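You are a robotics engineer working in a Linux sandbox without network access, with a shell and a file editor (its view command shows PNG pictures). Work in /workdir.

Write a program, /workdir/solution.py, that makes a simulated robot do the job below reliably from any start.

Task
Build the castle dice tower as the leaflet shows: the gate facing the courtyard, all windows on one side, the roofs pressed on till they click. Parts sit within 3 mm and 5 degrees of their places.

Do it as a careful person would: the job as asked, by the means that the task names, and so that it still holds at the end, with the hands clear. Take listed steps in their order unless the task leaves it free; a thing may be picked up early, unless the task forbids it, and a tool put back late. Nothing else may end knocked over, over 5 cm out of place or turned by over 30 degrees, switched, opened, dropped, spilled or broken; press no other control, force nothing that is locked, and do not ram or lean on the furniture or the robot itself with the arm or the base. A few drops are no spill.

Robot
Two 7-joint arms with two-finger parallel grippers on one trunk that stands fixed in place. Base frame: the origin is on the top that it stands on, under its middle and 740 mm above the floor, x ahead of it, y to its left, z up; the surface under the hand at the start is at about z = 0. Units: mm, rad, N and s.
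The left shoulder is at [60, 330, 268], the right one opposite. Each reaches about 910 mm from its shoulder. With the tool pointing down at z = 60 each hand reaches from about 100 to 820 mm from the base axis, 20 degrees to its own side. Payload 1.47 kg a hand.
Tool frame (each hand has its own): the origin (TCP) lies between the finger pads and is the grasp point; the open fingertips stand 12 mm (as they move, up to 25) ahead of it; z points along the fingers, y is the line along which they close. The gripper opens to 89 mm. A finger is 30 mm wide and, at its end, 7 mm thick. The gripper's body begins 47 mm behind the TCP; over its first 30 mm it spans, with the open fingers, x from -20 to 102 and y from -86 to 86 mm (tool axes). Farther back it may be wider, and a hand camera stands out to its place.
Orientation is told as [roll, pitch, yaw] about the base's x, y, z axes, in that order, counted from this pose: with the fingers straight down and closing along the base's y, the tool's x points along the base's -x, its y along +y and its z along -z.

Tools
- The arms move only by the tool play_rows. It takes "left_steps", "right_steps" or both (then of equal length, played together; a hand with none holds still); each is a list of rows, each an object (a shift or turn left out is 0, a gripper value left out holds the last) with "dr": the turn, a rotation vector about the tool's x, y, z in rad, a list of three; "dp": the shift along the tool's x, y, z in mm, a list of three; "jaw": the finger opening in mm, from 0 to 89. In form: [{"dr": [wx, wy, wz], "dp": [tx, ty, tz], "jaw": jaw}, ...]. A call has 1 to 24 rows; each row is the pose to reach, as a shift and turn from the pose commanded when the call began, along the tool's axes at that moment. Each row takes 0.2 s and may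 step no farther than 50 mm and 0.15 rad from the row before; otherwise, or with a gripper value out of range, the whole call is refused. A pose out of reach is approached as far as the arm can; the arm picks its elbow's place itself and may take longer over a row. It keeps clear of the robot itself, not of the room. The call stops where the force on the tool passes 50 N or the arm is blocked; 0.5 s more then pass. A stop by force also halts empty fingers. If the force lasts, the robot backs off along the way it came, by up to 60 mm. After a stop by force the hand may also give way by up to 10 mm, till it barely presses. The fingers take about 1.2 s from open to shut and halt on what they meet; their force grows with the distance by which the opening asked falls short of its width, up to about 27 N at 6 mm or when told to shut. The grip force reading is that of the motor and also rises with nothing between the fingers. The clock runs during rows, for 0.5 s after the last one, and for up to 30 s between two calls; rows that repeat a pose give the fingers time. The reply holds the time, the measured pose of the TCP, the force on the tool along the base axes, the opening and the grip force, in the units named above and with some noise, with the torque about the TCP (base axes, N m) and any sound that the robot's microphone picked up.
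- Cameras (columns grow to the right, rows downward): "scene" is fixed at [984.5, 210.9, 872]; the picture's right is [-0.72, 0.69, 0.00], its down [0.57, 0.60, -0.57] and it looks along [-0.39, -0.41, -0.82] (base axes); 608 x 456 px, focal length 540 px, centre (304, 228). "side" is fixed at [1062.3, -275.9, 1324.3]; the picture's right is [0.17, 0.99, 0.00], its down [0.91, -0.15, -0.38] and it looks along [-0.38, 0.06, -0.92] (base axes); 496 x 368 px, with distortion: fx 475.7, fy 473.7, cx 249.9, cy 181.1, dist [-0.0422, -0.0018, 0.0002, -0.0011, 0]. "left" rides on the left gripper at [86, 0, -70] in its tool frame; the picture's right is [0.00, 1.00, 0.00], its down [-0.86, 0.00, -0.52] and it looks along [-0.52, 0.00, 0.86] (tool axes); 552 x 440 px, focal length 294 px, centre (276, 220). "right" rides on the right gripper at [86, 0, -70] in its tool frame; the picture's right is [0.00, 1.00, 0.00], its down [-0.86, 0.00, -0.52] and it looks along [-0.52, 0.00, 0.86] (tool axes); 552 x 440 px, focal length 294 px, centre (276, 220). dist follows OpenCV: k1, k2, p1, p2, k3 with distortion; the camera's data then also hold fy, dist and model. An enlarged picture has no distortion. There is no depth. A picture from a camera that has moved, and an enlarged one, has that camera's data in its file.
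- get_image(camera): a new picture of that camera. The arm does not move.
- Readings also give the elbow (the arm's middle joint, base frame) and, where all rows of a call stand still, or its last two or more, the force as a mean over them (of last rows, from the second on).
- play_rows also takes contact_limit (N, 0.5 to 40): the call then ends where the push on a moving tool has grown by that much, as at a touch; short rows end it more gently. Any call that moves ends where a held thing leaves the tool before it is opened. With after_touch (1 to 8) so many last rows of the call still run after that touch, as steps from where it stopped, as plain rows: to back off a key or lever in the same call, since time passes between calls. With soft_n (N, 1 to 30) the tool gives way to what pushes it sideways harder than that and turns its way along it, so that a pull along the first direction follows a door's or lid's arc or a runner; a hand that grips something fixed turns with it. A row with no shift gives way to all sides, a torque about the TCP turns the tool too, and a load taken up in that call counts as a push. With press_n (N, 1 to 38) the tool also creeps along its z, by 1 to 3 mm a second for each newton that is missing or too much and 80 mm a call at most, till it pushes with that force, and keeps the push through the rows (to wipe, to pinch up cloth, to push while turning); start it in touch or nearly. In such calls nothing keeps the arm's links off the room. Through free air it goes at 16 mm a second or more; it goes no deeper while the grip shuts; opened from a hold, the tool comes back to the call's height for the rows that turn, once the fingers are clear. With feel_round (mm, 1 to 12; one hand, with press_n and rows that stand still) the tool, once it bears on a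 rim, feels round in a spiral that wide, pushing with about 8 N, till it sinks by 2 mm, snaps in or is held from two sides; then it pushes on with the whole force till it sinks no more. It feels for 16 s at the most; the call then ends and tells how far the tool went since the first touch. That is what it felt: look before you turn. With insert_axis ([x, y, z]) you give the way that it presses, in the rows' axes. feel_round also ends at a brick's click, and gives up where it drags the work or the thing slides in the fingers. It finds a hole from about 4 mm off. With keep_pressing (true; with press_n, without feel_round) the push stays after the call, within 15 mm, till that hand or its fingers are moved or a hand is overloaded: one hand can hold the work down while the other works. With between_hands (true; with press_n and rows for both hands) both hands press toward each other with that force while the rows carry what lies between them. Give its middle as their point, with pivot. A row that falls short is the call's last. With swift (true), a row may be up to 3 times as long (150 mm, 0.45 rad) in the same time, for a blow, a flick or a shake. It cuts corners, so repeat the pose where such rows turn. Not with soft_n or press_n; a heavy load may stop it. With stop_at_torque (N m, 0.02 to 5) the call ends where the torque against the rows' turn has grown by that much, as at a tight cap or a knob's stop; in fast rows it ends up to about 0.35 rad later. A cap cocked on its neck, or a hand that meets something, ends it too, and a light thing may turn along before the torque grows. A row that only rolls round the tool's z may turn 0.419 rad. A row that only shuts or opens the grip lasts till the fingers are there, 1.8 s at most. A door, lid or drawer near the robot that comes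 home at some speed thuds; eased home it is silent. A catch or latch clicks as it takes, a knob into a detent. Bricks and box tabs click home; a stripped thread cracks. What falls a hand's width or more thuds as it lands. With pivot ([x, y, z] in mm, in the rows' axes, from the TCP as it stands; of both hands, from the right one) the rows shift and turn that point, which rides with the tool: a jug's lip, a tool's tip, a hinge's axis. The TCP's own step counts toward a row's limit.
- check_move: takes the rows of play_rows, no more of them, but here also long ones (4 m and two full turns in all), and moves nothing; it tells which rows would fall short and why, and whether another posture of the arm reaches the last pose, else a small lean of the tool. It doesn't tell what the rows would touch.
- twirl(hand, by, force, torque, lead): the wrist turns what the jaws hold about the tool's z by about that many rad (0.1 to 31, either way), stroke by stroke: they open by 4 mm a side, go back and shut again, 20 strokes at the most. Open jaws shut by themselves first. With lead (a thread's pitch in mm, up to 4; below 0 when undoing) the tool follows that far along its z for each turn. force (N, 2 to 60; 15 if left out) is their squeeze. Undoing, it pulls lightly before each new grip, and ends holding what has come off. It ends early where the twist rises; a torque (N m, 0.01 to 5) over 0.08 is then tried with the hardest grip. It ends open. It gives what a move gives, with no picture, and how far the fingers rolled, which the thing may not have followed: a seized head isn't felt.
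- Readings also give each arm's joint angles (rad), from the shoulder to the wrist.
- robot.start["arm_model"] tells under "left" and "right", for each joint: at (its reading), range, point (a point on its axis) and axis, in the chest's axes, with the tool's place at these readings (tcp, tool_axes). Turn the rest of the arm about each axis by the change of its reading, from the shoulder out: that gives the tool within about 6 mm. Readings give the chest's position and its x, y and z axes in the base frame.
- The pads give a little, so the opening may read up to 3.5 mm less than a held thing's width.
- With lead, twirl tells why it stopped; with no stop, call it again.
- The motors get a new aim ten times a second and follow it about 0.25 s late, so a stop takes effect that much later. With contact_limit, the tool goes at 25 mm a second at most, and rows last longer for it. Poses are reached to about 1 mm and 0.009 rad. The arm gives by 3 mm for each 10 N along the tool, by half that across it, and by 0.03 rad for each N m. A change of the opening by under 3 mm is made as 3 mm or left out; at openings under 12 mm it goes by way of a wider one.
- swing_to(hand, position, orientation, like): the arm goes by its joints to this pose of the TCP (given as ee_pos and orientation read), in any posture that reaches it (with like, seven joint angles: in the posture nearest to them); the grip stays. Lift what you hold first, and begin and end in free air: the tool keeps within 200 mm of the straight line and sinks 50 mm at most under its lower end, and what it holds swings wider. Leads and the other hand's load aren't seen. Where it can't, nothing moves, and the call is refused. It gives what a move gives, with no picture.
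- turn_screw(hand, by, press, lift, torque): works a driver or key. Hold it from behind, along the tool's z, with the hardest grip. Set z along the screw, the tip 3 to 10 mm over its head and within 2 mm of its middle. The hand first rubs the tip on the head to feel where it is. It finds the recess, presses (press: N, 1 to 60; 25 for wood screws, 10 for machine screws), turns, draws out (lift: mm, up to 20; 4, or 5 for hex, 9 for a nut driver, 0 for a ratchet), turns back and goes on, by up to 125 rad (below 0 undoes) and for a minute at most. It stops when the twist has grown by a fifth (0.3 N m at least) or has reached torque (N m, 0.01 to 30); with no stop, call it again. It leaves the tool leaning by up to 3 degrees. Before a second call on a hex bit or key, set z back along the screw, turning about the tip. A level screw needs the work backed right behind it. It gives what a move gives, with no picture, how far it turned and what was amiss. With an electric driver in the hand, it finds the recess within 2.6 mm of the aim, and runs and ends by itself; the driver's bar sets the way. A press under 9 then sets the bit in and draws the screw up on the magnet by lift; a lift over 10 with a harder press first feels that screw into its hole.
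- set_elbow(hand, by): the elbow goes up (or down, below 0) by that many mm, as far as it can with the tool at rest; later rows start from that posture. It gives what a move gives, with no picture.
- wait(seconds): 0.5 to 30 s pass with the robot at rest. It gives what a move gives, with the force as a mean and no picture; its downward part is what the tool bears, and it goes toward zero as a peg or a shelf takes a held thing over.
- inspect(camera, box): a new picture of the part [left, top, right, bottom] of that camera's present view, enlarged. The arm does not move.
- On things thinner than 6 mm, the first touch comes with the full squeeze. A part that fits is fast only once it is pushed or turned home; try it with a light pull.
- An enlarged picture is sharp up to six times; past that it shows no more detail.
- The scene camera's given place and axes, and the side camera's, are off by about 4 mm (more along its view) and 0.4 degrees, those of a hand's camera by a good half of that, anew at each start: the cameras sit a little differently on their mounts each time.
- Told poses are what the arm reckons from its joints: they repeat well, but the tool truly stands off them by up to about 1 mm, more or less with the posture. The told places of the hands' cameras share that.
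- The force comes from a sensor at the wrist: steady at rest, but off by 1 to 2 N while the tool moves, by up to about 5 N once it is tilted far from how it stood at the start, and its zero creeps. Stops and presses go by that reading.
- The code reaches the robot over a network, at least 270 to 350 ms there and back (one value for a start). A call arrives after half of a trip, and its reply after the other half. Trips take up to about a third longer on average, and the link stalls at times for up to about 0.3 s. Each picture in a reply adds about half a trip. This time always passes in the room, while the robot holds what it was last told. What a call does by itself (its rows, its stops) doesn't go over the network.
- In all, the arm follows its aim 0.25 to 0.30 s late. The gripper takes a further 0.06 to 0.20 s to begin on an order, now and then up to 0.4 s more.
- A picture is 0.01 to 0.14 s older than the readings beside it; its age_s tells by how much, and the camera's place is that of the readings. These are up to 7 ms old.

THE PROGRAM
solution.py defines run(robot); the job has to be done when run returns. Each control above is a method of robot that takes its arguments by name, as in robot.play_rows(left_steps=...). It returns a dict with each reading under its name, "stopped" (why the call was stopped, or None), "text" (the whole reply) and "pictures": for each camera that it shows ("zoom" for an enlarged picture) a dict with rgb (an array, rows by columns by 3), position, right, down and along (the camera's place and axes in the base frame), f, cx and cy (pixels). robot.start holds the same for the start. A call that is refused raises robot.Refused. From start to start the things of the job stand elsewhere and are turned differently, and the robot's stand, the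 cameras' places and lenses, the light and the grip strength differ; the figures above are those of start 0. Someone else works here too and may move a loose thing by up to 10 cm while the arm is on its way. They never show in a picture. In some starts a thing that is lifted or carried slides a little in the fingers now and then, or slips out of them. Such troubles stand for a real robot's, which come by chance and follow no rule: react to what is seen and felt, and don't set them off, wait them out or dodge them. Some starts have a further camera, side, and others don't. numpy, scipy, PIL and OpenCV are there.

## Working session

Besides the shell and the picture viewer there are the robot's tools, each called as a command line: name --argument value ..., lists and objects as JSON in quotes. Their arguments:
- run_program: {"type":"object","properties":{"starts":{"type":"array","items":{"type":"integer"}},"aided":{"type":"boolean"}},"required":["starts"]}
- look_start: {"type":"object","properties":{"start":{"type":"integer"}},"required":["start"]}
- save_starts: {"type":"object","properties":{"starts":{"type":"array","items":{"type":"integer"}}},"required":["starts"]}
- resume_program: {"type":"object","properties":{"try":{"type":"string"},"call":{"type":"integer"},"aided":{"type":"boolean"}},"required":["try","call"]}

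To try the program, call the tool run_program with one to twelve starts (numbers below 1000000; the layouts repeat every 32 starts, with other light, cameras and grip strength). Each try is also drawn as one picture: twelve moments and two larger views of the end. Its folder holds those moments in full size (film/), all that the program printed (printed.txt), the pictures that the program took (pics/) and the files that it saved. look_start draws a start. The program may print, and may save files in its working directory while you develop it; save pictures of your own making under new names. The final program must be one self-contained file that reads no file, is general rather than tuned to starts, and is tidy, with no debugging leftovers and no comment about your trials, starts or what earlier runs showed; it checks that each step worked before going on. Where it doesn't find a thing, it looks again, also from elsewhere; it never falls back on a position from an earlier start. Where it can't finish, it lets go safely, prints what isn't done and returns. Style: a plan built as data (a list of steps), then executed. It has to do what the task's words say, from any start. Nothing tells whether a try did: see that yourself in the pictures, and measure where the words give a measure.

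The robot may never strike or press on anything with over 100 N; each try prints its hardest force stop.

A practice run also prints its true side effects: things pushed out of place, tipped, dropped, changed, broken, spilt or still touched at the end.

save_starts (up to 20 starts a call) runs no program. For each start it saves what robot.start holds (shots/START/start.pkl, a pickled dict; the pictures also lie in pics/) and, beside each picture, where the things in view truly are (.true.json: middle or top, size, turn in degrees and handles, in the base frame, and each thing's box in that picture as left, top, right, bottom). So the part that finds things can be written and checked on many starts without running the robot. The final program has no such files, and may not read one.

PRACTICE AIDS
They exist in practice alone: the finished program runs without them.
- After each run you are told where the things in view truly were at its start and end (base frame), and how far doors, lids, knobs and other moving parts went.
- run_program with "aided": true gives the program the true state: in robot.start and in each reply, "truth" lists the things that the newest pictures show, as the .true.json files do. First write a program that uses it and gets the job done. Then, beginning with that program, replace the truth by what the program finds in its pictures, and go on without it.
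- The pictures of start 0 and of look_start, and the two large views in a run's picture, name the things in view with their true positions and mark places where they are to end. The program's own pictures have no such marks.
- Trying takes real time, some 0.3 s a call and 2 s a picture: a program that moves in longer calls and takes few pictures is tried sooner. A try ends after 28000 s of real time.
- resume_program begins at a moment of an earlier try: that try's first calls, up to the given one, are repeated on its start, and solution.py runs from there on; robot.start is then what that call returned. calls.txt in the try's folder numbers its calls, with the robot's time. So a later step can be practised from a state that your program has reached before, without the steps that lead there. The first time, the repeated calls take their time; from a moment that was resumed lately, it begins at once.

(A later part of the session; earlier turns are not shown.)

```bash
cd /workdir && ls -la . src dev tmp && wc -l src/* && cat src/a_head.py src/b_shapes.py
```

```text
.:
total 92
drwxr-xr-x  9 agent agent  4096 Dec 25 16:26 .
drwxr-xr-x 22 root  root   4096 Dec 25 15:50 ..
drwxr-xr-x  2 agent agent  4096 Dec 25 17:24 dev
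drwxr-xr-x  2 agent agent  4096 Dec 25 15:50 pics
drwxr-xr-x 17 agent agent  4096 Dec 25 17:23 runs
drwxr-xr-x 34 agent agent  4096 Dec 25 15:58 shots
-rw-r--r--  1 agent agent 56199 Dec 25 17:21 solution.py
drwxr-xr-x  2 agent agent  4096 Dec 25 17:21 src
drwxr-xr-x  3 agent agent  4096 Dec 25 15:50 start0
drwxr-xr-x  2 agent agent  4096 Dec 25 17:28 tmp

dev:
total 40
drwxr-xr-x 2 agent agent 4096 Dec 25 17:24 .
drwxr-xr-x 9 agent agent 4096 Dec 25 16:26 ..
-rw-r--r-- 1 agent agent 2723 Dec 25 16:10 base.py
-rw-r--r-- 1 agent agent 7084 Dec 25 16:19 dims.py
-rw-r--r-- 1 agent agent  591 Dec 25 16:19 geom.py
-rw-r--r-- 1 agent agent 2470 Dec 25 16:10 kin.py
-rw-r--r-- 1 agent agent 1374 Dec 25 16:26 load.py
-rw-r--r-- 1 agent agent 1086 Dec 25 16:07 ortho.py
-rw-r--r-- 1 agent agent  769 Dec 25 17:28 views.py

src:
total 76
drwxr-xr-x 2 agent agent  4096 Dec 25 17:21 .
drwxr-xr-x 9 agent agent  4096 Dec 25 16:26 ..
-rw-r--r-- 1 agent agent  2233 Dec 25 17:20 a_head.py
-rw-r--r-- 1 agent agent 13379 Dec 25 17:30 b_shapes.py
-rw-r--r-- 1 agent agent 18762 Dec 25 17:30 c_vision.py
-rw-r--r-- 1 agent agent  9067 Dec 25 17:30 d_arm.py
-rw-r--r-- 1 agent agent  6945 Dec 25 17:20 e_planner.py
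-rw-r--r-- 1 agent agent  5963 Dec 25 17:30 f_table.py

tmp:
total 21960
drwxr-xr-x 2 agent agent    4096 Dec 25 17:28 .
drwxr-xr-x 9 agent agent    4096 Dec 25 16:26 ..
-rw-r--r-- 1 agent agent   56349 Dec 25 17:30 _all.py
-rw-r--r-- 1 agent agent 3554834 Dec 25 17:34 a.png
-rw-r--r-- 1 agent agent 4848743 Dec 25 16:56 b.png
-rw-r--r-- 1 agent agent     460 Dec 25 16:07 c1.py
-rw-r--r-- 1 agent agent     790 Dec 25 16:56 c2.py
-rw-r--r-- 1 agent agent     748 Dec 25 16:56 c3.py
-rw-r--r-- 1 agent agent     367 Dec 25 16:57 c4.py
-rw-r--r-- 1 agent agent    3923 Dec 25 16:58 c5.py
-rw-r--r-- 1 agent agent     354 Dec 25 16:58 c6.py
-rw-r--r-- 1 agent agent    2894 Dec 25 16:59 c7.py
-rw-r--r-- 1 agent agent    2118 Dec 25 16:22 col.py
-rw-r--r-- 1 agent agent    1716 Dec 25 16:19 d1.py
-rw-r--r-- 1 agent agent    1742 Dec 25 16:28 e1.py
-rw-r--r-- 1 agent agent    4425 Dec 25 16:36 e2.py
-rw-r--r-- 1 agent agent    3329 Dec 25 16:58 fing.pkl
-rw-r--r-- 1 agent agent   20581 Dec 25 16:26 fixed.pkl
-rw-r--r-- 1 agent agent     886 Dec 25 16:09 k0.py
-rw-r--r-- 1 agent agent     754 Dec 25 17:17 k1.py
-rw-r--r-- 1 agent agent     731 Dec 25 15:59 lay.py
-rw-r--r-- 1 agent agent   20858 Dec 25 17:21 leaf.pkl
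-rw-r--r-- 1 agent agent     914 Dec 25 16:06 leaf.py
-rw-r--r-- 1 agent agent 1977616 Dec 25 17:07 m0.png
-rw-r--r-- 1 agent agent 3992817 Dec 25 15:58 m1.png
-rw-r--r-- 1 agent agent 3935800 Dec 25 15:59 m2.png
-rw-r--r-- 1 agent agent 3947360 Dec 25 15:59 m3.png
-rw-r--r-- 1 agent agent     377 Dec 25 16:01 mm.py
-rw-r--r-- 1 agent agent     625 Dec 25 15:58 mont.py
-rw-r--r-- 1 agent agent     455 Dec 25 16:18 mount.py
-rw-r--r-- 1 agent agent     366 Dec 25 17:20 p1.py
-rw-r--r-- 1 agent agent     601 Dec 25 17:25 post.py
-rw-r--r-- 1 agent agent    1066 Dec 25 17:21 s1.py
-rw-r--r-- 1 agent agent    1103 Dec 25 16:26 t1.py
-rw-r--r-- 1 agent agent    1186 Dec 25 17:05 t2.py
-rw-r--r-- 1 agent agent    2591 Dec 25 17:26 v1.py
-rw-r--r-- 1 agent agent    1259 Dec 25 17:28 v2.py
   85 src/a_head.py
  318 src/b_shapes.py
  361 src/c_vision.py
  175 src/d_arm.py
  141 src/e_planner.py
  133 src/f_table.py
 1213 total
"""Builds the castle dice tower of the leaflet with two arms and their cameras.

Units are mm, rad and N. Poses are 4 x 4 matrices in the base frame. A part's own frame has
its origin under its middle and z up; x runs along a rampart, toward the gate, along a flag,
and on the courtyard from the tower to the pillars. Windows lie on the -y side.
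"""
from dataclasses import dataclass, replace
from functools import cached_property, lru_cache
from itertools import product

import cv2
import numpy as np
from numpy.linalg import inv, norm
from scipy.spatial import ConvexHull
from scipy.spatial.transform import Rotation

DEG = np.pi / 180
UP = np.array([0.0, 0.0, 1.0])


class Trouble(Exception):
    """A step did not work out."""


class Slipped(Trouble):
    """The fingers have lost what they held."""


# ------------------------------------------------------------------ poses

def frame(xyz=(0, 0, 0), yaw=0.0, pitch=0.0, roll=0.0):
    pose = np.eye(4)
    pose[:3, :3] = Rotation.from_euler("xyz", [roll, pitch, yaw]).as_matrix()
    pose[:3, 3] = xyz
    return pose


def from_vector(v):
    """The pose of a shift v[:3] and a rotation vector v[3:]."""
    pose = np.eye(4)
    pose[:3, :3] = Rotation.from_rotvec(v[3:]).as_matrix()
    pose[:3, 3] = v[:3]
    return pose


def axes_pose(position, axes):
    """The pose with these x, y and z axes."""
    return from_vector(np.r_[position, Rotation.from_matrix(np.transpose(axes)).as_rotvec()])


def to_vector(pose):
    return np.r_[pose[:3, 3], Rotation.from_matrix(pose[:3, :3]).as_rotvec()]


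def apply(pose, points):
    return np.asarray(points, float) @ pose[:3, :3].T + pose[:3, 3]


def shifted(pose, by):
    """The pose moved along the base axes."""
    pose = pose.copy()
    pose[:3, 3] += by
    return pose


def heading(pose):
    return np.arctan2(pose[1, 0], pose[0, 0])


def lean(pose):
    """The angle between the pose's z and the vertical."""
    return np.arccos(np.clip(pose[2, 2], -1, 1))


def angle_between(a, b):
    return norm(to_vector(inv(a) @ b)[3:])


def apart(a, b):
    """The level distance between two poses."""
    return norm(a[:2, 3] - b[:2, 3])


DOWN = np.diag([-1.0, 1.0, -1.0, 1.0])  # the tool at orientation [0, 0, 0]


# ------------------------------------------------------------------ models of the things

class Shape:
    """Convex solids, with the edges that a camera can see on them."""

    def __init__(self, colour=None, turns=1, lying=()):
        self.colour = colour
        self.turns = turns  # how often its edges look the same in a full turn; 0 for a round thing
        self.rests = [np.eye(4)] + [frame(pitch=p * DEG, roll=r * DEG) for p, r in lying]
        self.solids, self.edges, self.flanks, self.pinches = [], [], [], []
        self.painted = self.solids  # the solids that bear its colour
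        self.ramp = self.window = self.holder = None
        self.wobble = 0.004  # how far it may lean where it stands
        self.sketches = {}

    def outline(self, points, closed=True):
        points = [np.array(p, float) for p in points]
        self.edges += zip(points, points[1:] + points[:1] if closed else points[1:])

    def rectangle(self, x0, x1, y0, y1, z):
        self.outline([(x0, y0, z), (x1, y0, z), (x1, y1, z), (x0, y1, z)])

    def uprights(self, x0, x1, y0, y1, z0, z1):
        for x, y in product((x0, x1), (y0, y1)):
            self.outline([(x, y, z0), (x, y, z1)], closed=False)

    def block(self, x0, x1, y0, y1, z0, z1):
        self.solids.append(np.array(list(product((x0, x1), (y0, y1), (z0, z1))), float))

    def box(self, x0, x1, y0, y1, z0, z1, rims=None):
        self.block(x0, x1, y0, y1, z0, z1)
        self.uprights(x0, x1, y0, y1, z0, z1)
        for z in (z0, z1) if rims is None else rims:
            self.rectangle(x0, x1, y0, y1, z)

    @staticmethod
    def circle(x, y, z, radius, count=20):
        angles = np.arange(count) * 2 * np.pi / count
        return np.c_[x + radius * np.cos(angles), y + radius * np.sin(angles), np.full(count, z)]

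    def ring(self, x, y, z, radius):
        count = int(np.clip(4 * radius, 10, 32))
        self.outline(self.circle(x, y, z, radius / np.cos(np.pi / count), count))

    def cone(self, x, y, z0, r0, z1, r1):
        self.solids.append(np.r_[self.circle(x, y, z0, r0), self.circle(x, y, z1, r1)])
        self.flanks.append((x, y, z0, r0, z1, r1))

    def pinch(self, point, yaw, width, depths, offsets=(0, -5, 5, -9, 9), cost=0.0):
        """A place to take it by, across y turned by `yaw`; the fingertips go one of the depths past the point."""
        self.pinches.append((frame(point, yaw * DEG), width, depths, offsets, cost))

    @cached_property
    def corners(self):
        return np.concatenate(self.solids)

    @cached_property
    def middle(self):
        return (self.corners.min(0) + self.corners.max(0)) / 2

    @cached_property
    def radius(self):
        return norm(self.corners - self.middle, axis=1).max()

    @cached_property
    def planes(self):
        """For each solid, its faces as rows [normal, offset]; inside is below zero."""
        return [np.unique(ConvexHull(s).equations.round(4), axis=0) for s in self.solids]

    def stood(self, pose, level):
        """The pose raised or lowered till the thing touches the level."""
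        return shifted(pose, (level - apply(pose, self.corners)[:, 2].min()) * UP)

    def hides(self, points, eye):
        hidden = np.zeros(len(points), bool)
        for planes in self.planes:
            depth = -(points @ planes[:, :3].T + planes[:, 3]) - 0.06
            rate = (eye - points) @ planes[:, :3].T + 1e-9
            enter = np.where(rate < 0, depth / rate, 0).max(1)
            leave = np.where(rate > 0, depth / rate, 1).min(1)
            hidden |= np.maximum(enter, 0) < np.minimum(leave, 1)
        return hidden

    def distance(self, points):
        """A lower bound on the distance of the points from the thing."""
        return np.min([(points @ p[:, :3].T + p[:, 3]).max(-1) for p in self.planes], axis=0)

    def samples(self, eye, spacing):
        """Points on the edges and outlines that show from the eye, and their directions."""
        lines = list(self.edges)
        for x, y, z0, r0, z1, r1 in self.flanks:
            dx, dy, dz = eye - (x, y, z0)
            cosine = (r0 - dz * (r0 - r1) / (z1 - z0)) / max(np.hypot(dx, dy), 1e-6)
            if abs(cosine) < 1:
                for a in np.arctan2(dy, dx) + np.array([1, -1]) * np.arccos(cosine):
                    lines.append([(x + r * np.cos(a), y + r * np.sin(a), z) for r, z in ((r0, z0), (r1, z1))])
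        lines = np.array(lines, float)
        spans = lines[:, 1] - lines[:, 0]
        lengths = norm(spans, axis=1)
        counts = np.maximum(1, np.round(lengths / spacing)).astype(int)
        which = np.repeat(np.arange(len(lines)), counts)
        along = np.concatenate([(np.arange(n) + 0.5) / n for n in counts])
        points = lines[which, 0] + spans[which] * along[:, None]
        seen = ~self.hides(points, eye)
        return points[seen], (spans / lengths[:, None])[which][seen]

    def sketch(self, eye):
        """Some sixty samples as they show from about the eye's direction."""
        direction = tuple(np.round(6 * (eye - self.middle) / norm(eye - self.middle)))
        if direction not in self.sketches:
            points, directions = self.samples(self.middle + 60 * np.array(direction), self.radius / 10)
            some = np.linspace(0, len(points) - 1, min(60, len(points))).astype(int)
            self.sketches[direction] = points[some], directions[some]
        return self.sketches[direction]


SOCKET_DEPTH = 6.0  # how far a part goes into the courtyard or the storey under it
COURT_TOP = 14.0
TRAY_FLOOR = 4.0
TOWER_X, PILLAR_X, RAMPART_X, SIDE_Y = -64.0, 81.0, 19.0, 36.0
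PEG_XY, TURRET_TOP = 22.0, 33.4


def courtyard_shape():
    shape = Shape("felt")
    shape.block(-100, 100, -50, 50, 0, COURT_TOP)
    shape.rectangle(-100, 100, -50, 50, COURT_TOP)
    shape.rectangle(-34, 70, -31, 31, COURT_TOP + 0.2)
    holes = [(TOWER_X, 0, 24.85, 24.85), (PILLAR_X, 0, 2.58, 23.2)]
    for y in (-SIDE_Y, SIDE_Y):
        holes += [(RAMPART_X, y, 48.25, 2.58), (PILLAR_X, y, 9.18, 9.18)]
    for x, y, a, b in holes:
        shape.rectangle(x - a, x + a, y - b, y + b, COURT_TOP)
    shape.painted = [np.array(list(product((-34, 70), (-31, 31), (COURT_TOP,))), float)]
    return shape


def storey_shape(colour, height, ramp):
    """`ramp` gives x and z of the two ends of the green ramp inside."""
    shape = Shape(colour, turns=4, lying=[(90, 0), (180, 0)])
    shape.block(-28, 28, -28, 28, SOCKET_DEPTH, height)
    shape.block(-24.5, 24.5, -24.5, 24.5, 0, SOCKET_DEPTH)
    shape.uprights(-28, 28, -28, 28, SOCKET_DEPTH, height)
    for half, z in ((28, SOCKET_DEPTH), (28, height), (25.1, height), (24.5, 0)):
        shape.rectangle(-half, half, -half, half, z)
    walls = Shape()
    for a, b in ((-28, -25.1), (25.1, 28)):
        walls.block(a, b, -28, 28, SOCKET_DEPTH, height)
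        walls.block(-28, 28, a, b, SOCKET_DEPTH, height)
    shape.painted = walls.solids
    shape.ramp = np.array(ramp, float)
    shape.pinch((0, 0, height - 9), 90, 56, (9,))
    shape.pinch((0, 0, height - 7), 0, 56, (6,), cost=0.8)
    shape.window = np.array(list(product((-4, 0, 4), (-28.5,), height - np.array([19, 23, 27]))))
    return shape


def crown_shape():
    shape = Shape("stone", turns=4, lying=[(90, 0), (180, 0)])
    wall = Shape()
    wall.block(-27.9, 27.9, 25.05, 28, SOCKET_DEPTH, 21.7)
    wall.box(-5, 5, 25.05, 28, 21.7, 27.6, rims=[27.6])
    wall.outline([(-16, 28, SOCKET_DEPTH), (16, 28, SOCKET_DEPTH)], closed=False)
    for y, side in product((25.05, 28), (-1, 1)):
        wall.outline([(5 * side, y, 21.7), (15 * side, y, 21.7)], closed=False)
    for k in range(4):
        turn = frame(yaw=k * np.pi / 2)
        shape.solids += [apply(turn, s) for s in wall.solids]
        shape.edges += [apply(turn, e) for e in wall.edges]
        x, y, _ = apply(turn, (PEG_XY, PEG_XY, 0))
        shape.cone(x, y, SOCKET_DEPTH, 7.9, TURRET_TOP, 7.9)
        shape.cone(x, y, TURRET_TOP, 4, 39.3, 4)
        shape.ring(x, y, TURRET_TOP, 7.9)
        shape.ring(x, y, 40, 3.3)
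    shape.painted = list(shape.solids)
    shape.block(-24.5, 24.5, -24.5, 24.5, 0, SOCKET_DEPTH)
    shape.pinch((0, 0, 16), 0, 56, (7,), offsets=(0,))
    return shape


def pillar_shape():
    shape = Shape("stone", turns=4, lying=[(87.8, 0), (180, 0)])
    shape.box(-8.85, 8.85, -8.85, 8.85, 0, 30, rims=[0])
    shape.box(-10, 10, -10, 10, 30, 44)
    shape.rectangle(-2.62, 2.62, -2.62, 2.62, 44)
    shape.pinch((0, 0, 37), 0, 20, (7, 4))
    return shape


def rampart_shape(half, merlons):
    shape = Shape("tan", turns=2, lying=[(0, 90)])
    shape.box(-half, half, -2.23, 2.23, 0, 28, rims=[0])
    pitch = (2 * half - 10) / (merlons - 1)
    for k in range(merlons):
        x = k * pitch - half
        shape.box(x, x + 10, -2.23, 2.23, 28, 34, rims=[34])
        if k:
            shape.rectangle(x - pitch + 10, x, -2.23, 2.23, 28)
    shape.pinch((0, 0, 24), 0, 4.5, (6,))
    if half < 35:
        shape.pinch((0, 0, 22), 90, 2 * half, (1.5,), offsets=(0, -12, 12), cost=3.0)
    shape.holder = Shape()
    shape.holder.block(-half - 3.8, half + 3.8, -5.2, 5.2, 0, 6)
    return shape


def roof_shape():
    shape = Shape("blue", turns=0, lying=[(116.8, 0)])
    shape.cone(0, 0, 0, 10.5, 7.6, 10.5)
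    shape.cone(0, 0, 7.6, 10.5, 26, 1.2)
    for z, radius in ((0.4, 10.5), (7.6, 10.5), (26, 1.2), (0, 4.3)):
        shape.ring(0, 0, z, radius)
    shape.pinch((0, 0, 4.5), 0, 21, (2.5, 4), offsets=(0, -2, 2))
    return shape


def pennant_shape(colour):
    shape = Shape(colour, lying=[(0, 90), (0, -90)])
    shape.cone(0, 0, 0.8, 2.25, 51.2, 2.25)
    shape.cone(0, 0, 0, 1.5, 52, 1.5)
    shape.flanks.pop()
    shape.ring(0, 0, 52, 1.5)
    shape.ring(0, 0, 0.8, 2.25)
    flag = [(2.2, 33.2), (22, 36.6), (22, 46.4), (2.2, 49.8)]
    sides = [[(x, y, z) for x, z in flag] for y in (-1.3, 1.3)]
    shape.solids.append(np.concatenate(sides))
    for side in sides:
        shape.outline(side, closed=False)
    for k in (1, 2):
        shape.outline([side[k] for side in sides], closed=False)
    shape.wobble = 0.03
    shape.pinch((0, 0, 43), 0, 4.5, (7,))
    shape.pinch((9.9, 0, 41.5), 90, 24.3, (1.0,), offsets=(0, -12, 12), cost=3.0)
    shape.holder = Shape()
    shape.holder.cone(0, 0, 0, 6.8, 13, 6.8)
    return shape


def tray_shape(colour):
    shape = Shape(colour, turns=2)
    for a, b in ((-132, -128), (128, 132)):
        shape.block(-145, 145, a, b, 0, 10)
        shape.block(a + np.sign(a) * 13, b + np.sign(a) * 13, -132, 132, 0, 10)
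    shape.block(-145, 145, -132, 132, 0, TRAY_FLOOR - 0.5)
    for side in (-1, 1):
        shape.outline([(-130, 131 * side, 10), (130, 131 * side, 10)], closed=False)
        shape.outline([(144 * side, -117, 10), (144 * side, 117, 10)], closed=False)
    return shape


def on_board(across, up):
    """Points on the leaflet's board. It faces +x and leans back from its foot, which runs along y."""
    return np.array([(-0.5 * v, u, 0.866 * v) for u, v in product(across, up)])


def leaflet_shape():
    shape = Shape("paper")
    board = on_board((-211, 211), (0, 302))
    shape.outline(board[[0, 1, 3, 2]])
    shape.outline(on_board((60, 195), (12, 81))[[0, 1, 3, 2]])
    shape.solids.append(np.r_[board, [(-300, u, 0) for u in (-211, 211)]])
    return shape


def stand_shape():
    """The feet of the arms, and the room between them where a camera's post may stand."""
    shape = Shape()
    shape.block(-300, 70, -60, 60, 0, 900)
    for y in (-330, 330):
        shape.cone(60, y, 0, 70, 190, 70)
    return shape


def fingertip(opening):
    """How far the fingers reach past the TCP; they swing on links of 55 mm."""
    return np.sqrt(55 ** 2 - (opening / 2 - 9) ** 2) - 30.04


@lru_cache(None)
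def fingers_shape(opening):
    """The fingers and knuckles, in the tool's frame."""
    shape, y, z = Shape(), opening / 2, fingertip(opening)
    for side in (-1, 1):
        shape.block(-16, 16, side * y, side * (y + 7), z - 39, z)
        shape.block(-10, 10, side * y, side * (y + 14), z - 50, z - 12)
        shape.block(-19, 19, side * (y + 3), side * (y + 32), -75, z - 39)
    return shape


def pads_shape(opening):
    """The sharp edges of the finger pads, in the tool's frame."""
    shape, y, z = Shape(), opening / 2, fingertip(opening)
    shape.block(-1, 1, -1, 1, -1, 1)
    lines = [[(-10, y, z - 0.55), (10, y, z - 0.55)], [(-9, y, z - 37.74), (9, y, z - 37.74)],
             [(16, y + 6.83, z - 11), (16, y + 6.83, z - 2)]]
    lines += [[(x, y, z - 32), (x, y, z - 5)] for x in (-14.53, 14.53)]
    lines += [[(16, y + 3, z - back), (16, y + 6.2, z - back)] for back in (1.73, 39.1)]
    shape.edges = [np.array(line) * (1, side, 1) for line in lines for side in (-1, 1)]
    return shape


SHAPES = {
    "courtyard": courtyard_shape(),
    "pillar": pillar_shape(),
    "long rampart": rampart_shape(47.9, 6),
    "short rampart": rampart_shape(22.9, 3),
    "gatehouse": storey_shape("stone", 60, [(-25, 50.7), (21, 7.5)]),
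    "beige storey": storey_shape("tan", 48, [(-1.8, 17), (25, 38.5)]),
    "purple storey": storey_shape("purple", 48, [(-25, 38.5), (1.8, 17)]),
    "crown": crown_shape(),
    "roof": roof_shape(),
    "red pennant": pennant_shape("red"),
    "yellow pennant": pennant_shape("yellow"),
    "orange tray": tray_shape("orange"),
    "white tray": tray_shape("white"),
    "leaflet": leaflet_shape(),
}
```

```bash
cd /workdir && cat src/c_vision.py
```

```text
# ------------------------------------------------------------------ pictures

def ramp(value, zero, one):
    return np.clip((value - zero) / (one - zero), 0, 1)


def tints(rgb):
    """Warmth, greenness and brightness of each pixel, on a log scale."""
    r, g, b = np.log(cv2.GaussianBlur(rgb.astype(np.float32), (0, 0), 0.7) + 6).transpose(2, 0, 1)
    return np.dstack([(r - b) / 2, g - (r + b) / 2, g])


def mat_tint(rgb):
    """The tint of the green table mat, which serves as the white balance."""
    pixels = tints(rgb)[::3, ::3].reshape(-1, 3)
    tint = np.array([0.0, 0.15, 4.7])
    for width in (0.09, 0.06, 0.05, 0.05):
        near = (np.abs(pixels - tint) < (3 * width, width, 0.8)).all(1)
        if near.sum() > 200:
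            tint = np.median(pixels[near], axis=0)
    return tint


def camera_pose(picture):
    return axes_pose(picture["position"], [picture[k] for k in ("right", "down", "along")])


def unhidden(points, eye, others):
    """Which of the points the eye sees past the other things, given as pairs of shape and pose."""
    seen = np.ones(len(points), bool)
    for shape, pose in others:
        rays, middle = points - eye, apply(pose, shape.middle) - eye
        near = seen & (norm(np.cross(rays, middle), axis=1) < shape.radius * norm(rays, axis=1))
        if near.any():
            seen[near] = ~shape.hides(apply(inv(pose), points[near]), apply(inv(pose), eye))
    return seen


class View:
    """A picture with its camera."""

    def __init__(self, picture, pose=None, mat=None):
        self.pose = camera_pose(picture) if pose is None else pose
        self.f = picture["f"]
        self.centre = np.array([picture["cx"], picture["cy"]]) - 0.5
        self.rgb = np.ascontiguousarray(picture["rgb"])
        self.size = np.array(self.rgb.shape[1::-1])
        self.mat = mat_tint(self.rgb) if mat is None else mat
        self.colour, self.edge_map = lru_cache(None)(self._colour), lru_cache(None)(self._edge_map)

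    @property
    def eye(self):
        return self.pose[:3, 3]

    def depth(self, points):
        return (np.asarray(points) - self.eye) @ self.pose[:3, 2]

    def project(self, points):
        local = (np.asarray(points) - self.eye) @ self.pose[:3, :3]
        return local[..., :2] / np.maximum(local[..., 2:], 1) * self.f + self.centre

    def on_level(self, pixels, z):
        """Where the pixels' rays meet the level z."""
        flat = (np.asarray(pixels, float) - self.centre) / self.f
        rays = np.concatenate([flat, np.ones(flat.shape[:-1] + (1,))], -1) @ self.pose[:3, :3].T
        return self.eye + rays * ((z - self.eye[2]) / np.minimum(rays[..., 2], -1e-3))[..., None]

    def scale(self, point):
        """Pixels per mm at the point."""
        return self.f / max(self.depth(point), 20.0)

    def inside(self, pixels, border=0):
        return ((pixels >= border) & (pixels < self.size - 1 - border)).all(-1)

    def box_round(self, points):
        """The part of the picture that holds the points, a sixth of the whole at least."""
        pixels = np.clip(self.project(points), 0, self.size)
        low, high = pixels.min(0), pixels.max(0)
        half = self.size / 2 * np.clip(((high - low) / self.size).max(), 1 / 6, 1)
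        middle = np.clip((low + high) / 2, half, self.size - half)
        return [int(v) for v in np.round(np.r_[middle - half, middle + half])]

    @cached_property
    def tone(self):
        return cv2.GaussianBlur(np.sqrt(self.rgb.astype(np.float32) + 8), (0, 0), 0.8)

    @cached_property
    def tint(self):
        return tints(self.rgb) - (self.mat - (0, 0.15, 0)).astype(np.float32)

    def _colour(self, name):
        """How well each pixel goes with the named colour, from 0 to 1."""
        warm, green, bright = self.tint.transpose(2, 0, 1)
        strength, hue = np.hypot(warm, green), np.arctan2(green, warm) / DEG

        def hued(middle, half, least):
            off = np.abs((hue - middle + 180) % 360 - 180)
            return ramp(off, half + 6, half - 6) * ramp(strength, 0.75 * least, 1.25 * least)

        neutral = ramp(np.abs(green), 0.11, 0.06) * ramp(np.abs(warm), 0.24, 0.16)
        return {
            "blue": lambda: hued(-172, 26, 0.25),
            "purple": lambda: hued(-100, 32, 0.3),
            "red": lambda: hued(-41, 18, 0.25),
            "yellow": lambda: hued(37, 16, 0.33),
            "orange": lambda: hued(14, 24, 0.65),
            "tan": lambda: hued(20, 20, 0.11) * ramp(strength, 0.6, 0.45),
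            "felt": lambda: hued(97, 26, 0.33),
            "mat": lambda: ramp(np.abs(green - 0.16), 0.1, 0.06) * ramp(np.abs(warm), 0.24, 0.16),
            "white": lambda: neutral * ramp(bright, -0.1, 0.2),
            "paper": lambda: neutral * ramp(bright, -0.35, -0.05),
            "dark": lambda: ramp(bright, -0.15, -0.45),
            "stone": lambda: ramp(np.abs(green + 0.07), 0.17, 0.12) * ramp(np.abs(warm - 0.17), 0.38, 0.28),
        }[name]().astype(np.float32)

    def _edge_map(self, width):
        """For each pixel and eight directions across: how clearly an edge runs within that many pixels."""
        tone = cv2.GaussianBlur(self.tone, (0, 0), 0.25 * width) * np.float32(np.hypot(1, 0.2 * width) / 8)
        dx, dy = cv2.Sobel(tone, -1, 1, 0), cv2.Sobel(tone, -1, 0, 1)
        slopes = np.dstack([norm(dx * np.cos(a) + dy * np.sin(a), axis=2) for a in np.arange(8) * np.pi / 8])
        slopes = np.maximum(slopes - np.roll(slopes, 4, axis=2), 0)
        return cv2.dilate((slopes / (slopes + 0.25)).astype(np.float32), np.ones((width, width)))

    def lookup(self, table, pixels, *layer):
        """The table's values at the pixels; 0 outside the picture."""
        column, row = np.moveaxis(np.clip(pixels + 0.5, 0, self.size - 1).astype(int), -1, 0)
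        return table[(row, column, *layer)] * self.inside(pixels)

    def tinge(self, name, points):
        """For each point: 1 where it has the named colour, -1 where not, 0 outside the picture."""
        pixels = self.project(points)
        return 2 * self.lookup(self.colour(name), pixels) - self.inside(pixels)

    def edge_points(self, shape, pose, others=(), spacing=5.0):
        """The thing's edge points that show here, with their pixels and normals in the picture."""
        spacing /= self.scale(apply(pose, shape.middle))
        points, directions = shape.samples(apply(inv(pose), self.eye), spacing)
        points, directions = apply(pose, points), directions @ pose[:3, :3].T
        pixels = self.project(points)
        keep = self.inside(pixels, 4)
        keep[keep] = unhidden(points[keep], self.eye, others)
        along = self.project(points + 0.1 * directions) - pixels
        keep &= norm(along, axis=1) > 0.02 * self.scale(apply(pose, shape.middle))
        normals = along[keep, ::-1] * (1, -1) / norm(along[keep], axis=1, keepdims=True)
        return points[keep], pixels[keep], normals

    def steepness(self, pixels, normals, reach):
        """Offsets along the normals, half a pixel apart, and the picture's slope at each."""
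        offsets = np.arange(-reach - 1, reach + 1.1, 0.5)
        tones = 0
        for aside in (-2.0, 0.0, 2.0):
            spots = (pixels + aside * normals[:, ::-1] * (1, -1))[:, None] + offsets[:, None] * normals[:, None]
            tones = tones + cv2.remap(self.tone, spots.astype(np.float32), None, cv2.INTER_CUBIC,
                                      borderMode=cv2.BORDER_REPLICATE) / 3
        return offsets[1:-1], norm(tones[:, 2:] - tones[:, :-2], axis=2)

    def nearest_edges(self, pixels, normals, reach):
        """How far along each normal an edge lies, and how clear it is."""
        offsets, slope = self.steepness(pixels, normals, reach)
        peaks = (slope[:, 1:-1] >= slope[:, 2:]) & (slope[:, 1:-1] > slope[:, :-2])
        appeal = peaks * np.sqrt(slope[:, 1:-1]) * np.exp(-0.5 * (offsets[1:-1] / (0.6 * reach)) ** 2)
        best, rows = appeal.argmax(1) + 1, np.arange(len(pixels))
        a, b, c = (slope[rows, best + k] for k in (-1, 0, 1))
        fine = np.clip(0.25 * (a - c) / np.minimum(a - 2 * b + c, -1e-6), -0.5, 0.5)
        return offsets[best] + fine, ramp(b, 0.1, 0.45) * peaks.any(1)

    def sensitivity(self, points, normals, about):
        """Pixels along the normals for each mm and rad of a motion in the frame `about`."""
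        local = (points - self.eye) @ self.pose[:3, :3]
        pull = np.c_[normals, -(normals * local[:, :2]).sum(1) / local[:, 2]] * self.f / local[:, 2:]
        pull = pull @ self.pose[:3, :3].T @ about[:3, :3]
        return np.c_[pull, np.cross(apply(inv(about), points), pull)]


@dataclass
class Fit:
    pose: np.ndarray
    quality: float  # the share of the model's edges that the picture bears out


def level_frame(shape, pose):
    """A frame with z up at the thing's middle."""
    return frame(apply(pose, shape.middle), heading(pose))


def best_start(view, shape, pose, ranges, others=(), about=None):
    """Tries a grid of motions (half ranges for the six axes) and gives the pose that best meets edges."""
    about = level_frame(shape, pose) if about is None else about
    points, pixels, normals = view.edge_points(shape, pose, others, spacing=8.0)
    if len(points) < 8:
        return pose
    gain = view.sensitivity(points, normals, about)
    ranges = np.array(ranges, float)
    travel = ranges * np.sqrt((gain ** 2).mean(0))
    step = max(1.5, (np.prod(2 * travel[ranges > 0] + 1) / 9000) ** (1 / np.count_nonzero(ranges)))
    grid = np.array(list(product(*[np.linspace(-r, r, 2 * int(np.ceil(t / step)) + 1)
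                                   for r, t in zip(ranges, travel)])))
    moves = grid @ gain.T
    reach = int(np.abs(moves).max()) + 2
    offsets, slope = view.steepness(pixels, normals, reach)
    slope = cv2.dilate(slope / (slope + 0.4), np.ones((1, 2 * int(step) - 1)))
    columns = np.round((moves - offsets[0]) * 2).astype(int)
    scores = slope[np.arange(len(points)), columns].mean(1)
    scores -= 0.02 * norm(grid / np.maximum(ranges, 1e-9), axis=1)
    return about @ from_vector(grid[scores.argmax()]) @ inv(about) @ pose


def fit(view, shape, pose, freedom, others=(), about=None, start=None, reaches=(5, 3, 2, 2)):
    """Moves the model onto the picture's edges; `freedom` is how far it may stray on each of six axes."""
    about = level_frame(shape, pose) if about is None else about
    stiffness = np.diag(1 / np.square(freedom))
    motion = np.zeros(6) if start is None else to_vector(inv(about) @ start @ inv(pose) @ about)
    quality = 0.0
    for reach in reaches:
        now = about @ from_vector(motion)
        points, pixels, normals = view.edge_points(shape, now @ inv(about) @ pose, others)
        if len(points) < 10:
            return Fit(pose, 0.0)
        offsets, clear = view.nearest_edges(pixels, normals, reach)
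        gain, step = view.sensitivity(points, normals, now), np.zeros(6)
        for width in np.geomspace(reach, 0.25 * reach, 5):
            weights = clear / (1 + ((offsets - gain @ step) / width) ** 2)
            step = np.linalg.solve((gain.T * weights) @ gain + stiffness,
                                   gain.T @ (weights * offsets) - stiffness @ motion)
        motion = to_vector(from_vector(motion) @ from_vector(step))
        quality = float(np.mean(clear * ramp(np.abs(offsets - gain @ step), 1.3, 0.6)))
    return Fit(about @ from_vector(motion) @ inv(about) @ pose, quality)


def colour_share(view, shape, pose):
    """How much of the thing's picture has its colour."""
    mask = np.zeros(view.size[::-1], np.uint8)
    for solid in shape.painted:
        corners = np.clip(view.project(apply(pose, solid)), -1e4, 1e4)
        cv2.fillConvexPoly(mask, cv2.convexHull(np.round(8 * corners).astype(np.int32)), 1, shift=3)
    return float(view.colour(shape.colour)[mask > 0].sum() / max(mask.sum(), 1))


def lock_on(view, shape, pose, play, others):
    """Fits a thing that lies within `play` mm of the pose, and weighs in its colour."""
    turn = min(0.3, 1.5 * play / shape.radius) * (bool(shape.turns) or lean(pose) > 0.1)
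    for part in (1.0, 0.4):
        pose = best_start(view, shape, pose, np.array([play, play, 0, 0, 0, turn]) * part, others)
    result = fit(view, shape, pose, (5, 5, 1, shape.wobble, shape.wobble, 0.1), others, reaches=(3, 2, 2))
    shown = view.inside(view.project(apply(result.pose, shape.corners)), -0.05 * view.size).mean()
    return Fit(result.pose, result.quality * np.sqrt(ramp(colour_share(view, shape, result.pose), 0, 0.35) * ramp(shown, 0, 0.8)))


def search(view, shape, rest, ground, others, count):
    """Finds things of this shape that lie as `rest` does, at any place and heading; best first.

    `ground` gives the level that things stand on at a point.
    """
    rest = shape.stood(shifted(rest, -apply(rest, shape.middle)), 0)
    height = apply(rest, shape.middle)[2]
    step = np.clip(shape.radius / 14, 2, 8)
    turns = shape.turns if abs(rest[2, 2]) > 0.99 else 1
    spread = norm(apply(rest, shape.corners)[:, :2], axis=1).max()
    yaws = np.linspace(0, 2 * np.pi / max(turns, 1), int(np.pi * spread / step / turns) + 1 if turns else 1, False)
    poses = [frame(yaw=yaw) @ rest for yaw in yaws]
    scale = view.scale(view.on_level(view.size / 2, height))
    density = cv2.blur(view.colour(shape.colour), (int(1.2 * shape.radius * scale) + 1,) * 2)
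    edges = view.edge_map(int(step * scale) | 1)
    corners = view.on_level(list(product(*zip((0, 0), view.size))), height)[:, :2]
    low, high = np.maximum(corners.min(0), (0, -900)), np.minimum(corners.max(0), 900)
    offsets = step * np.array(list(product(np.arange(-9.5, 10), np.arange(-9.5, 10), (0,))))
    hits = []
    for x, y in product(*[np.arange(a + 10 * step, b + 10 * step, 20 * step) for a, b in zip(low, high)]):
        tile = np.array([x, y, ground(np.array([x, y, 0]))])
        middles = tile + offsets + height * UP
        presence = ramp(view.lookup(density, view.project(middles)), 0.03, 0.15)
        keep = presence > 0
        keep[keep] = unhidden(middles[keep], view.eye, others)
        if not keep.any():
            continue
        for pose in poses:
            pose = shifted(pose, tile)
            points, directions = (rows @ pose[:3, :3].T for rows in shape.sketch(apply(inv(pose), view.eye)))
            points += pose[:3, 3]
            along = view.project(points + 0.1 * directions) - view.project(points)
            bins = np.round(np.arctan2(along[:, 0], -along[:, 1]) * 8 / np.pi).astype(int) % 8
            scores = view.lookup(edges, view.project(points + offsets[keep, None]), bins).mean(1) * presence[keep]
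            hits.append((scores.max(), shifted(pose, offsets[keep][scores.argmax()])))
    picked = []
    for score, pose in sorted(hits, key=lambda hit: -hit[0]):
        if len(picked) == count or score < 0.25:
            break
        if all(apart(pose, other) > 3 * step or angle_between(pose, other) > 7 * step / spread for other in picked):
            picked.append(pose)
    found = []
    for pose in picked:
        middle = apply(pose, shape.middle)
        pose = shifted(pose, view.on_level(view.project(middle), ground(middle) + height) - middle)
        found.append(lock_on(view, shape, pose, 1.5 * step, others))
    return sorted(found, key=lambda result: -result.quality)


def storey_turn(view, shape, pose, others):
    """Tells a storey's four sides apart by its ramp and window; gives its pose and the lead of that choice."""
    top, scores = shape.corners[:, 2].max(), []
    mouth = np.array(list(product(np.linspace(-22, 22, 12), np.linspace(-22, 22, 12), (top,))))
    poses = [pose @ frame(yaw=k * np.pi / 2) for k in range(4)]

    def agreement(colour, points, expected):
        return np.mean(view.tinge(colour, points) * np.where(expected, 1, -1) * unhidden(points, view.eye, others))

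    for turned in poses:
        eye = apply(inv(turned), view.eye)
        (x0, z0), (x1, z1) = shape.ramp
        normal, rays = np.array([z0 - z1, 0, x1 - x0]), mouth - eye
        steps = (((x0, 0, z0) - eye) @ normal) / (rays @ normal)
        x, y, _ = (eye + rays * steps[:, None]).T
        score = agreement("felt", apply(turned, mouth), (steps > 1) & (x > x0) & (x < x1) & (np.abs(y) < 25))
        for side in poses:
            if apply(inv(side), view.eye)[1] < -50:
                score += 0.3 * agreement("yellow", apply(side, shape.window), side is turned)
        scores.append(score)
    second, best = np.argsort(scores)[-2:]
    return poses[best], scores[best] - scores[second]


def find_leaflet(views, faces):
    """Finds the leaflet, which faces the point `faces`, by its paper, its dark plan and the mat before it."""
    across, up = np.linspace(-200, 200, 9), np.linspace(100, 290, 4)
    marks = [
        ("paper", 1.0, np.r_[on_board(across, up), on_board(across[:5], (8, 45)), on_board(across[5:], (5,))]),
        ("paper", -0.5, on_board((-223, 223), np.linspace(20, 290, 6))),
        ("dark", 0.7, on_board((70, 100, 155, 185), (20, 73))),
        ("mat", 0.7, np.array([(10, u, 0) for u in across])),
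    ]

    def score(places):
        x, y, yaw = places.T[..., None]
        cos, sin, total = np.cos(yaw), np.sin(yaw), 0
        for view, (colour, weight, points) in product(views, marks):
            u, v, z = points.T
            placed = np.stack([x + cos * u - sin * v, y + sin * u + cos * v, z + 0 * x], -1)
            front = (cos * (view.eye[0] - x) + sin * (view.eye[1] - y)) * 0.866 + 0.5 * view.eye[2] > 0
            total = total + weight * (view.tinge(colour, placed) * front).mean(1)
        return total

    yaw, away, aside = np.array(list(product(np.arange(0, 360, 5) * DEG, range(90, 400, 14), range(-196, 200, 14)))).T
    places = np.c_[faces[0] - away * np.cos(yaw) + aside * np.sin(yaw),
                   faces[1] - away * np.sin(yaw) - aside * np.cos(yaw), yaw]
    places = places[norm(places[:, :2], axis=1) < norm(faces[:2]) + 50]
    for step in (7.0, 3.0):
        best = places[np.argsort(-score(places))[:20]]
        places = (best[:, None] + np.array(list(product((-2, -1, 0, 1, 2), repeat=3))) * (step, step, step / 200))
        places = places.reshape(-1, 3)
    scores = score(places)
    x, y, yaw = places[scores.argmax()]
    return Fit(frame((x, y, 0), yaw), scores.max())


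def calibrate(picture, opening, mount):
    """The true pose of a hand's camera in the tool's frame, from the finger pads that it sees."""
    view, pads = View(picture, mount), pads_shape(opening)
    start = best_start(view, pads, np.eye(4), (6, 6, 10, 0, 0, 0.015), about=mount)
    result = fit(view, pads, np.eye(4), (2, 2, 2.5, 0.004, 0.004, 0.004), about=mount, start=start)
    return Fit(inv(result.pose) @ mount, result.quality)
```

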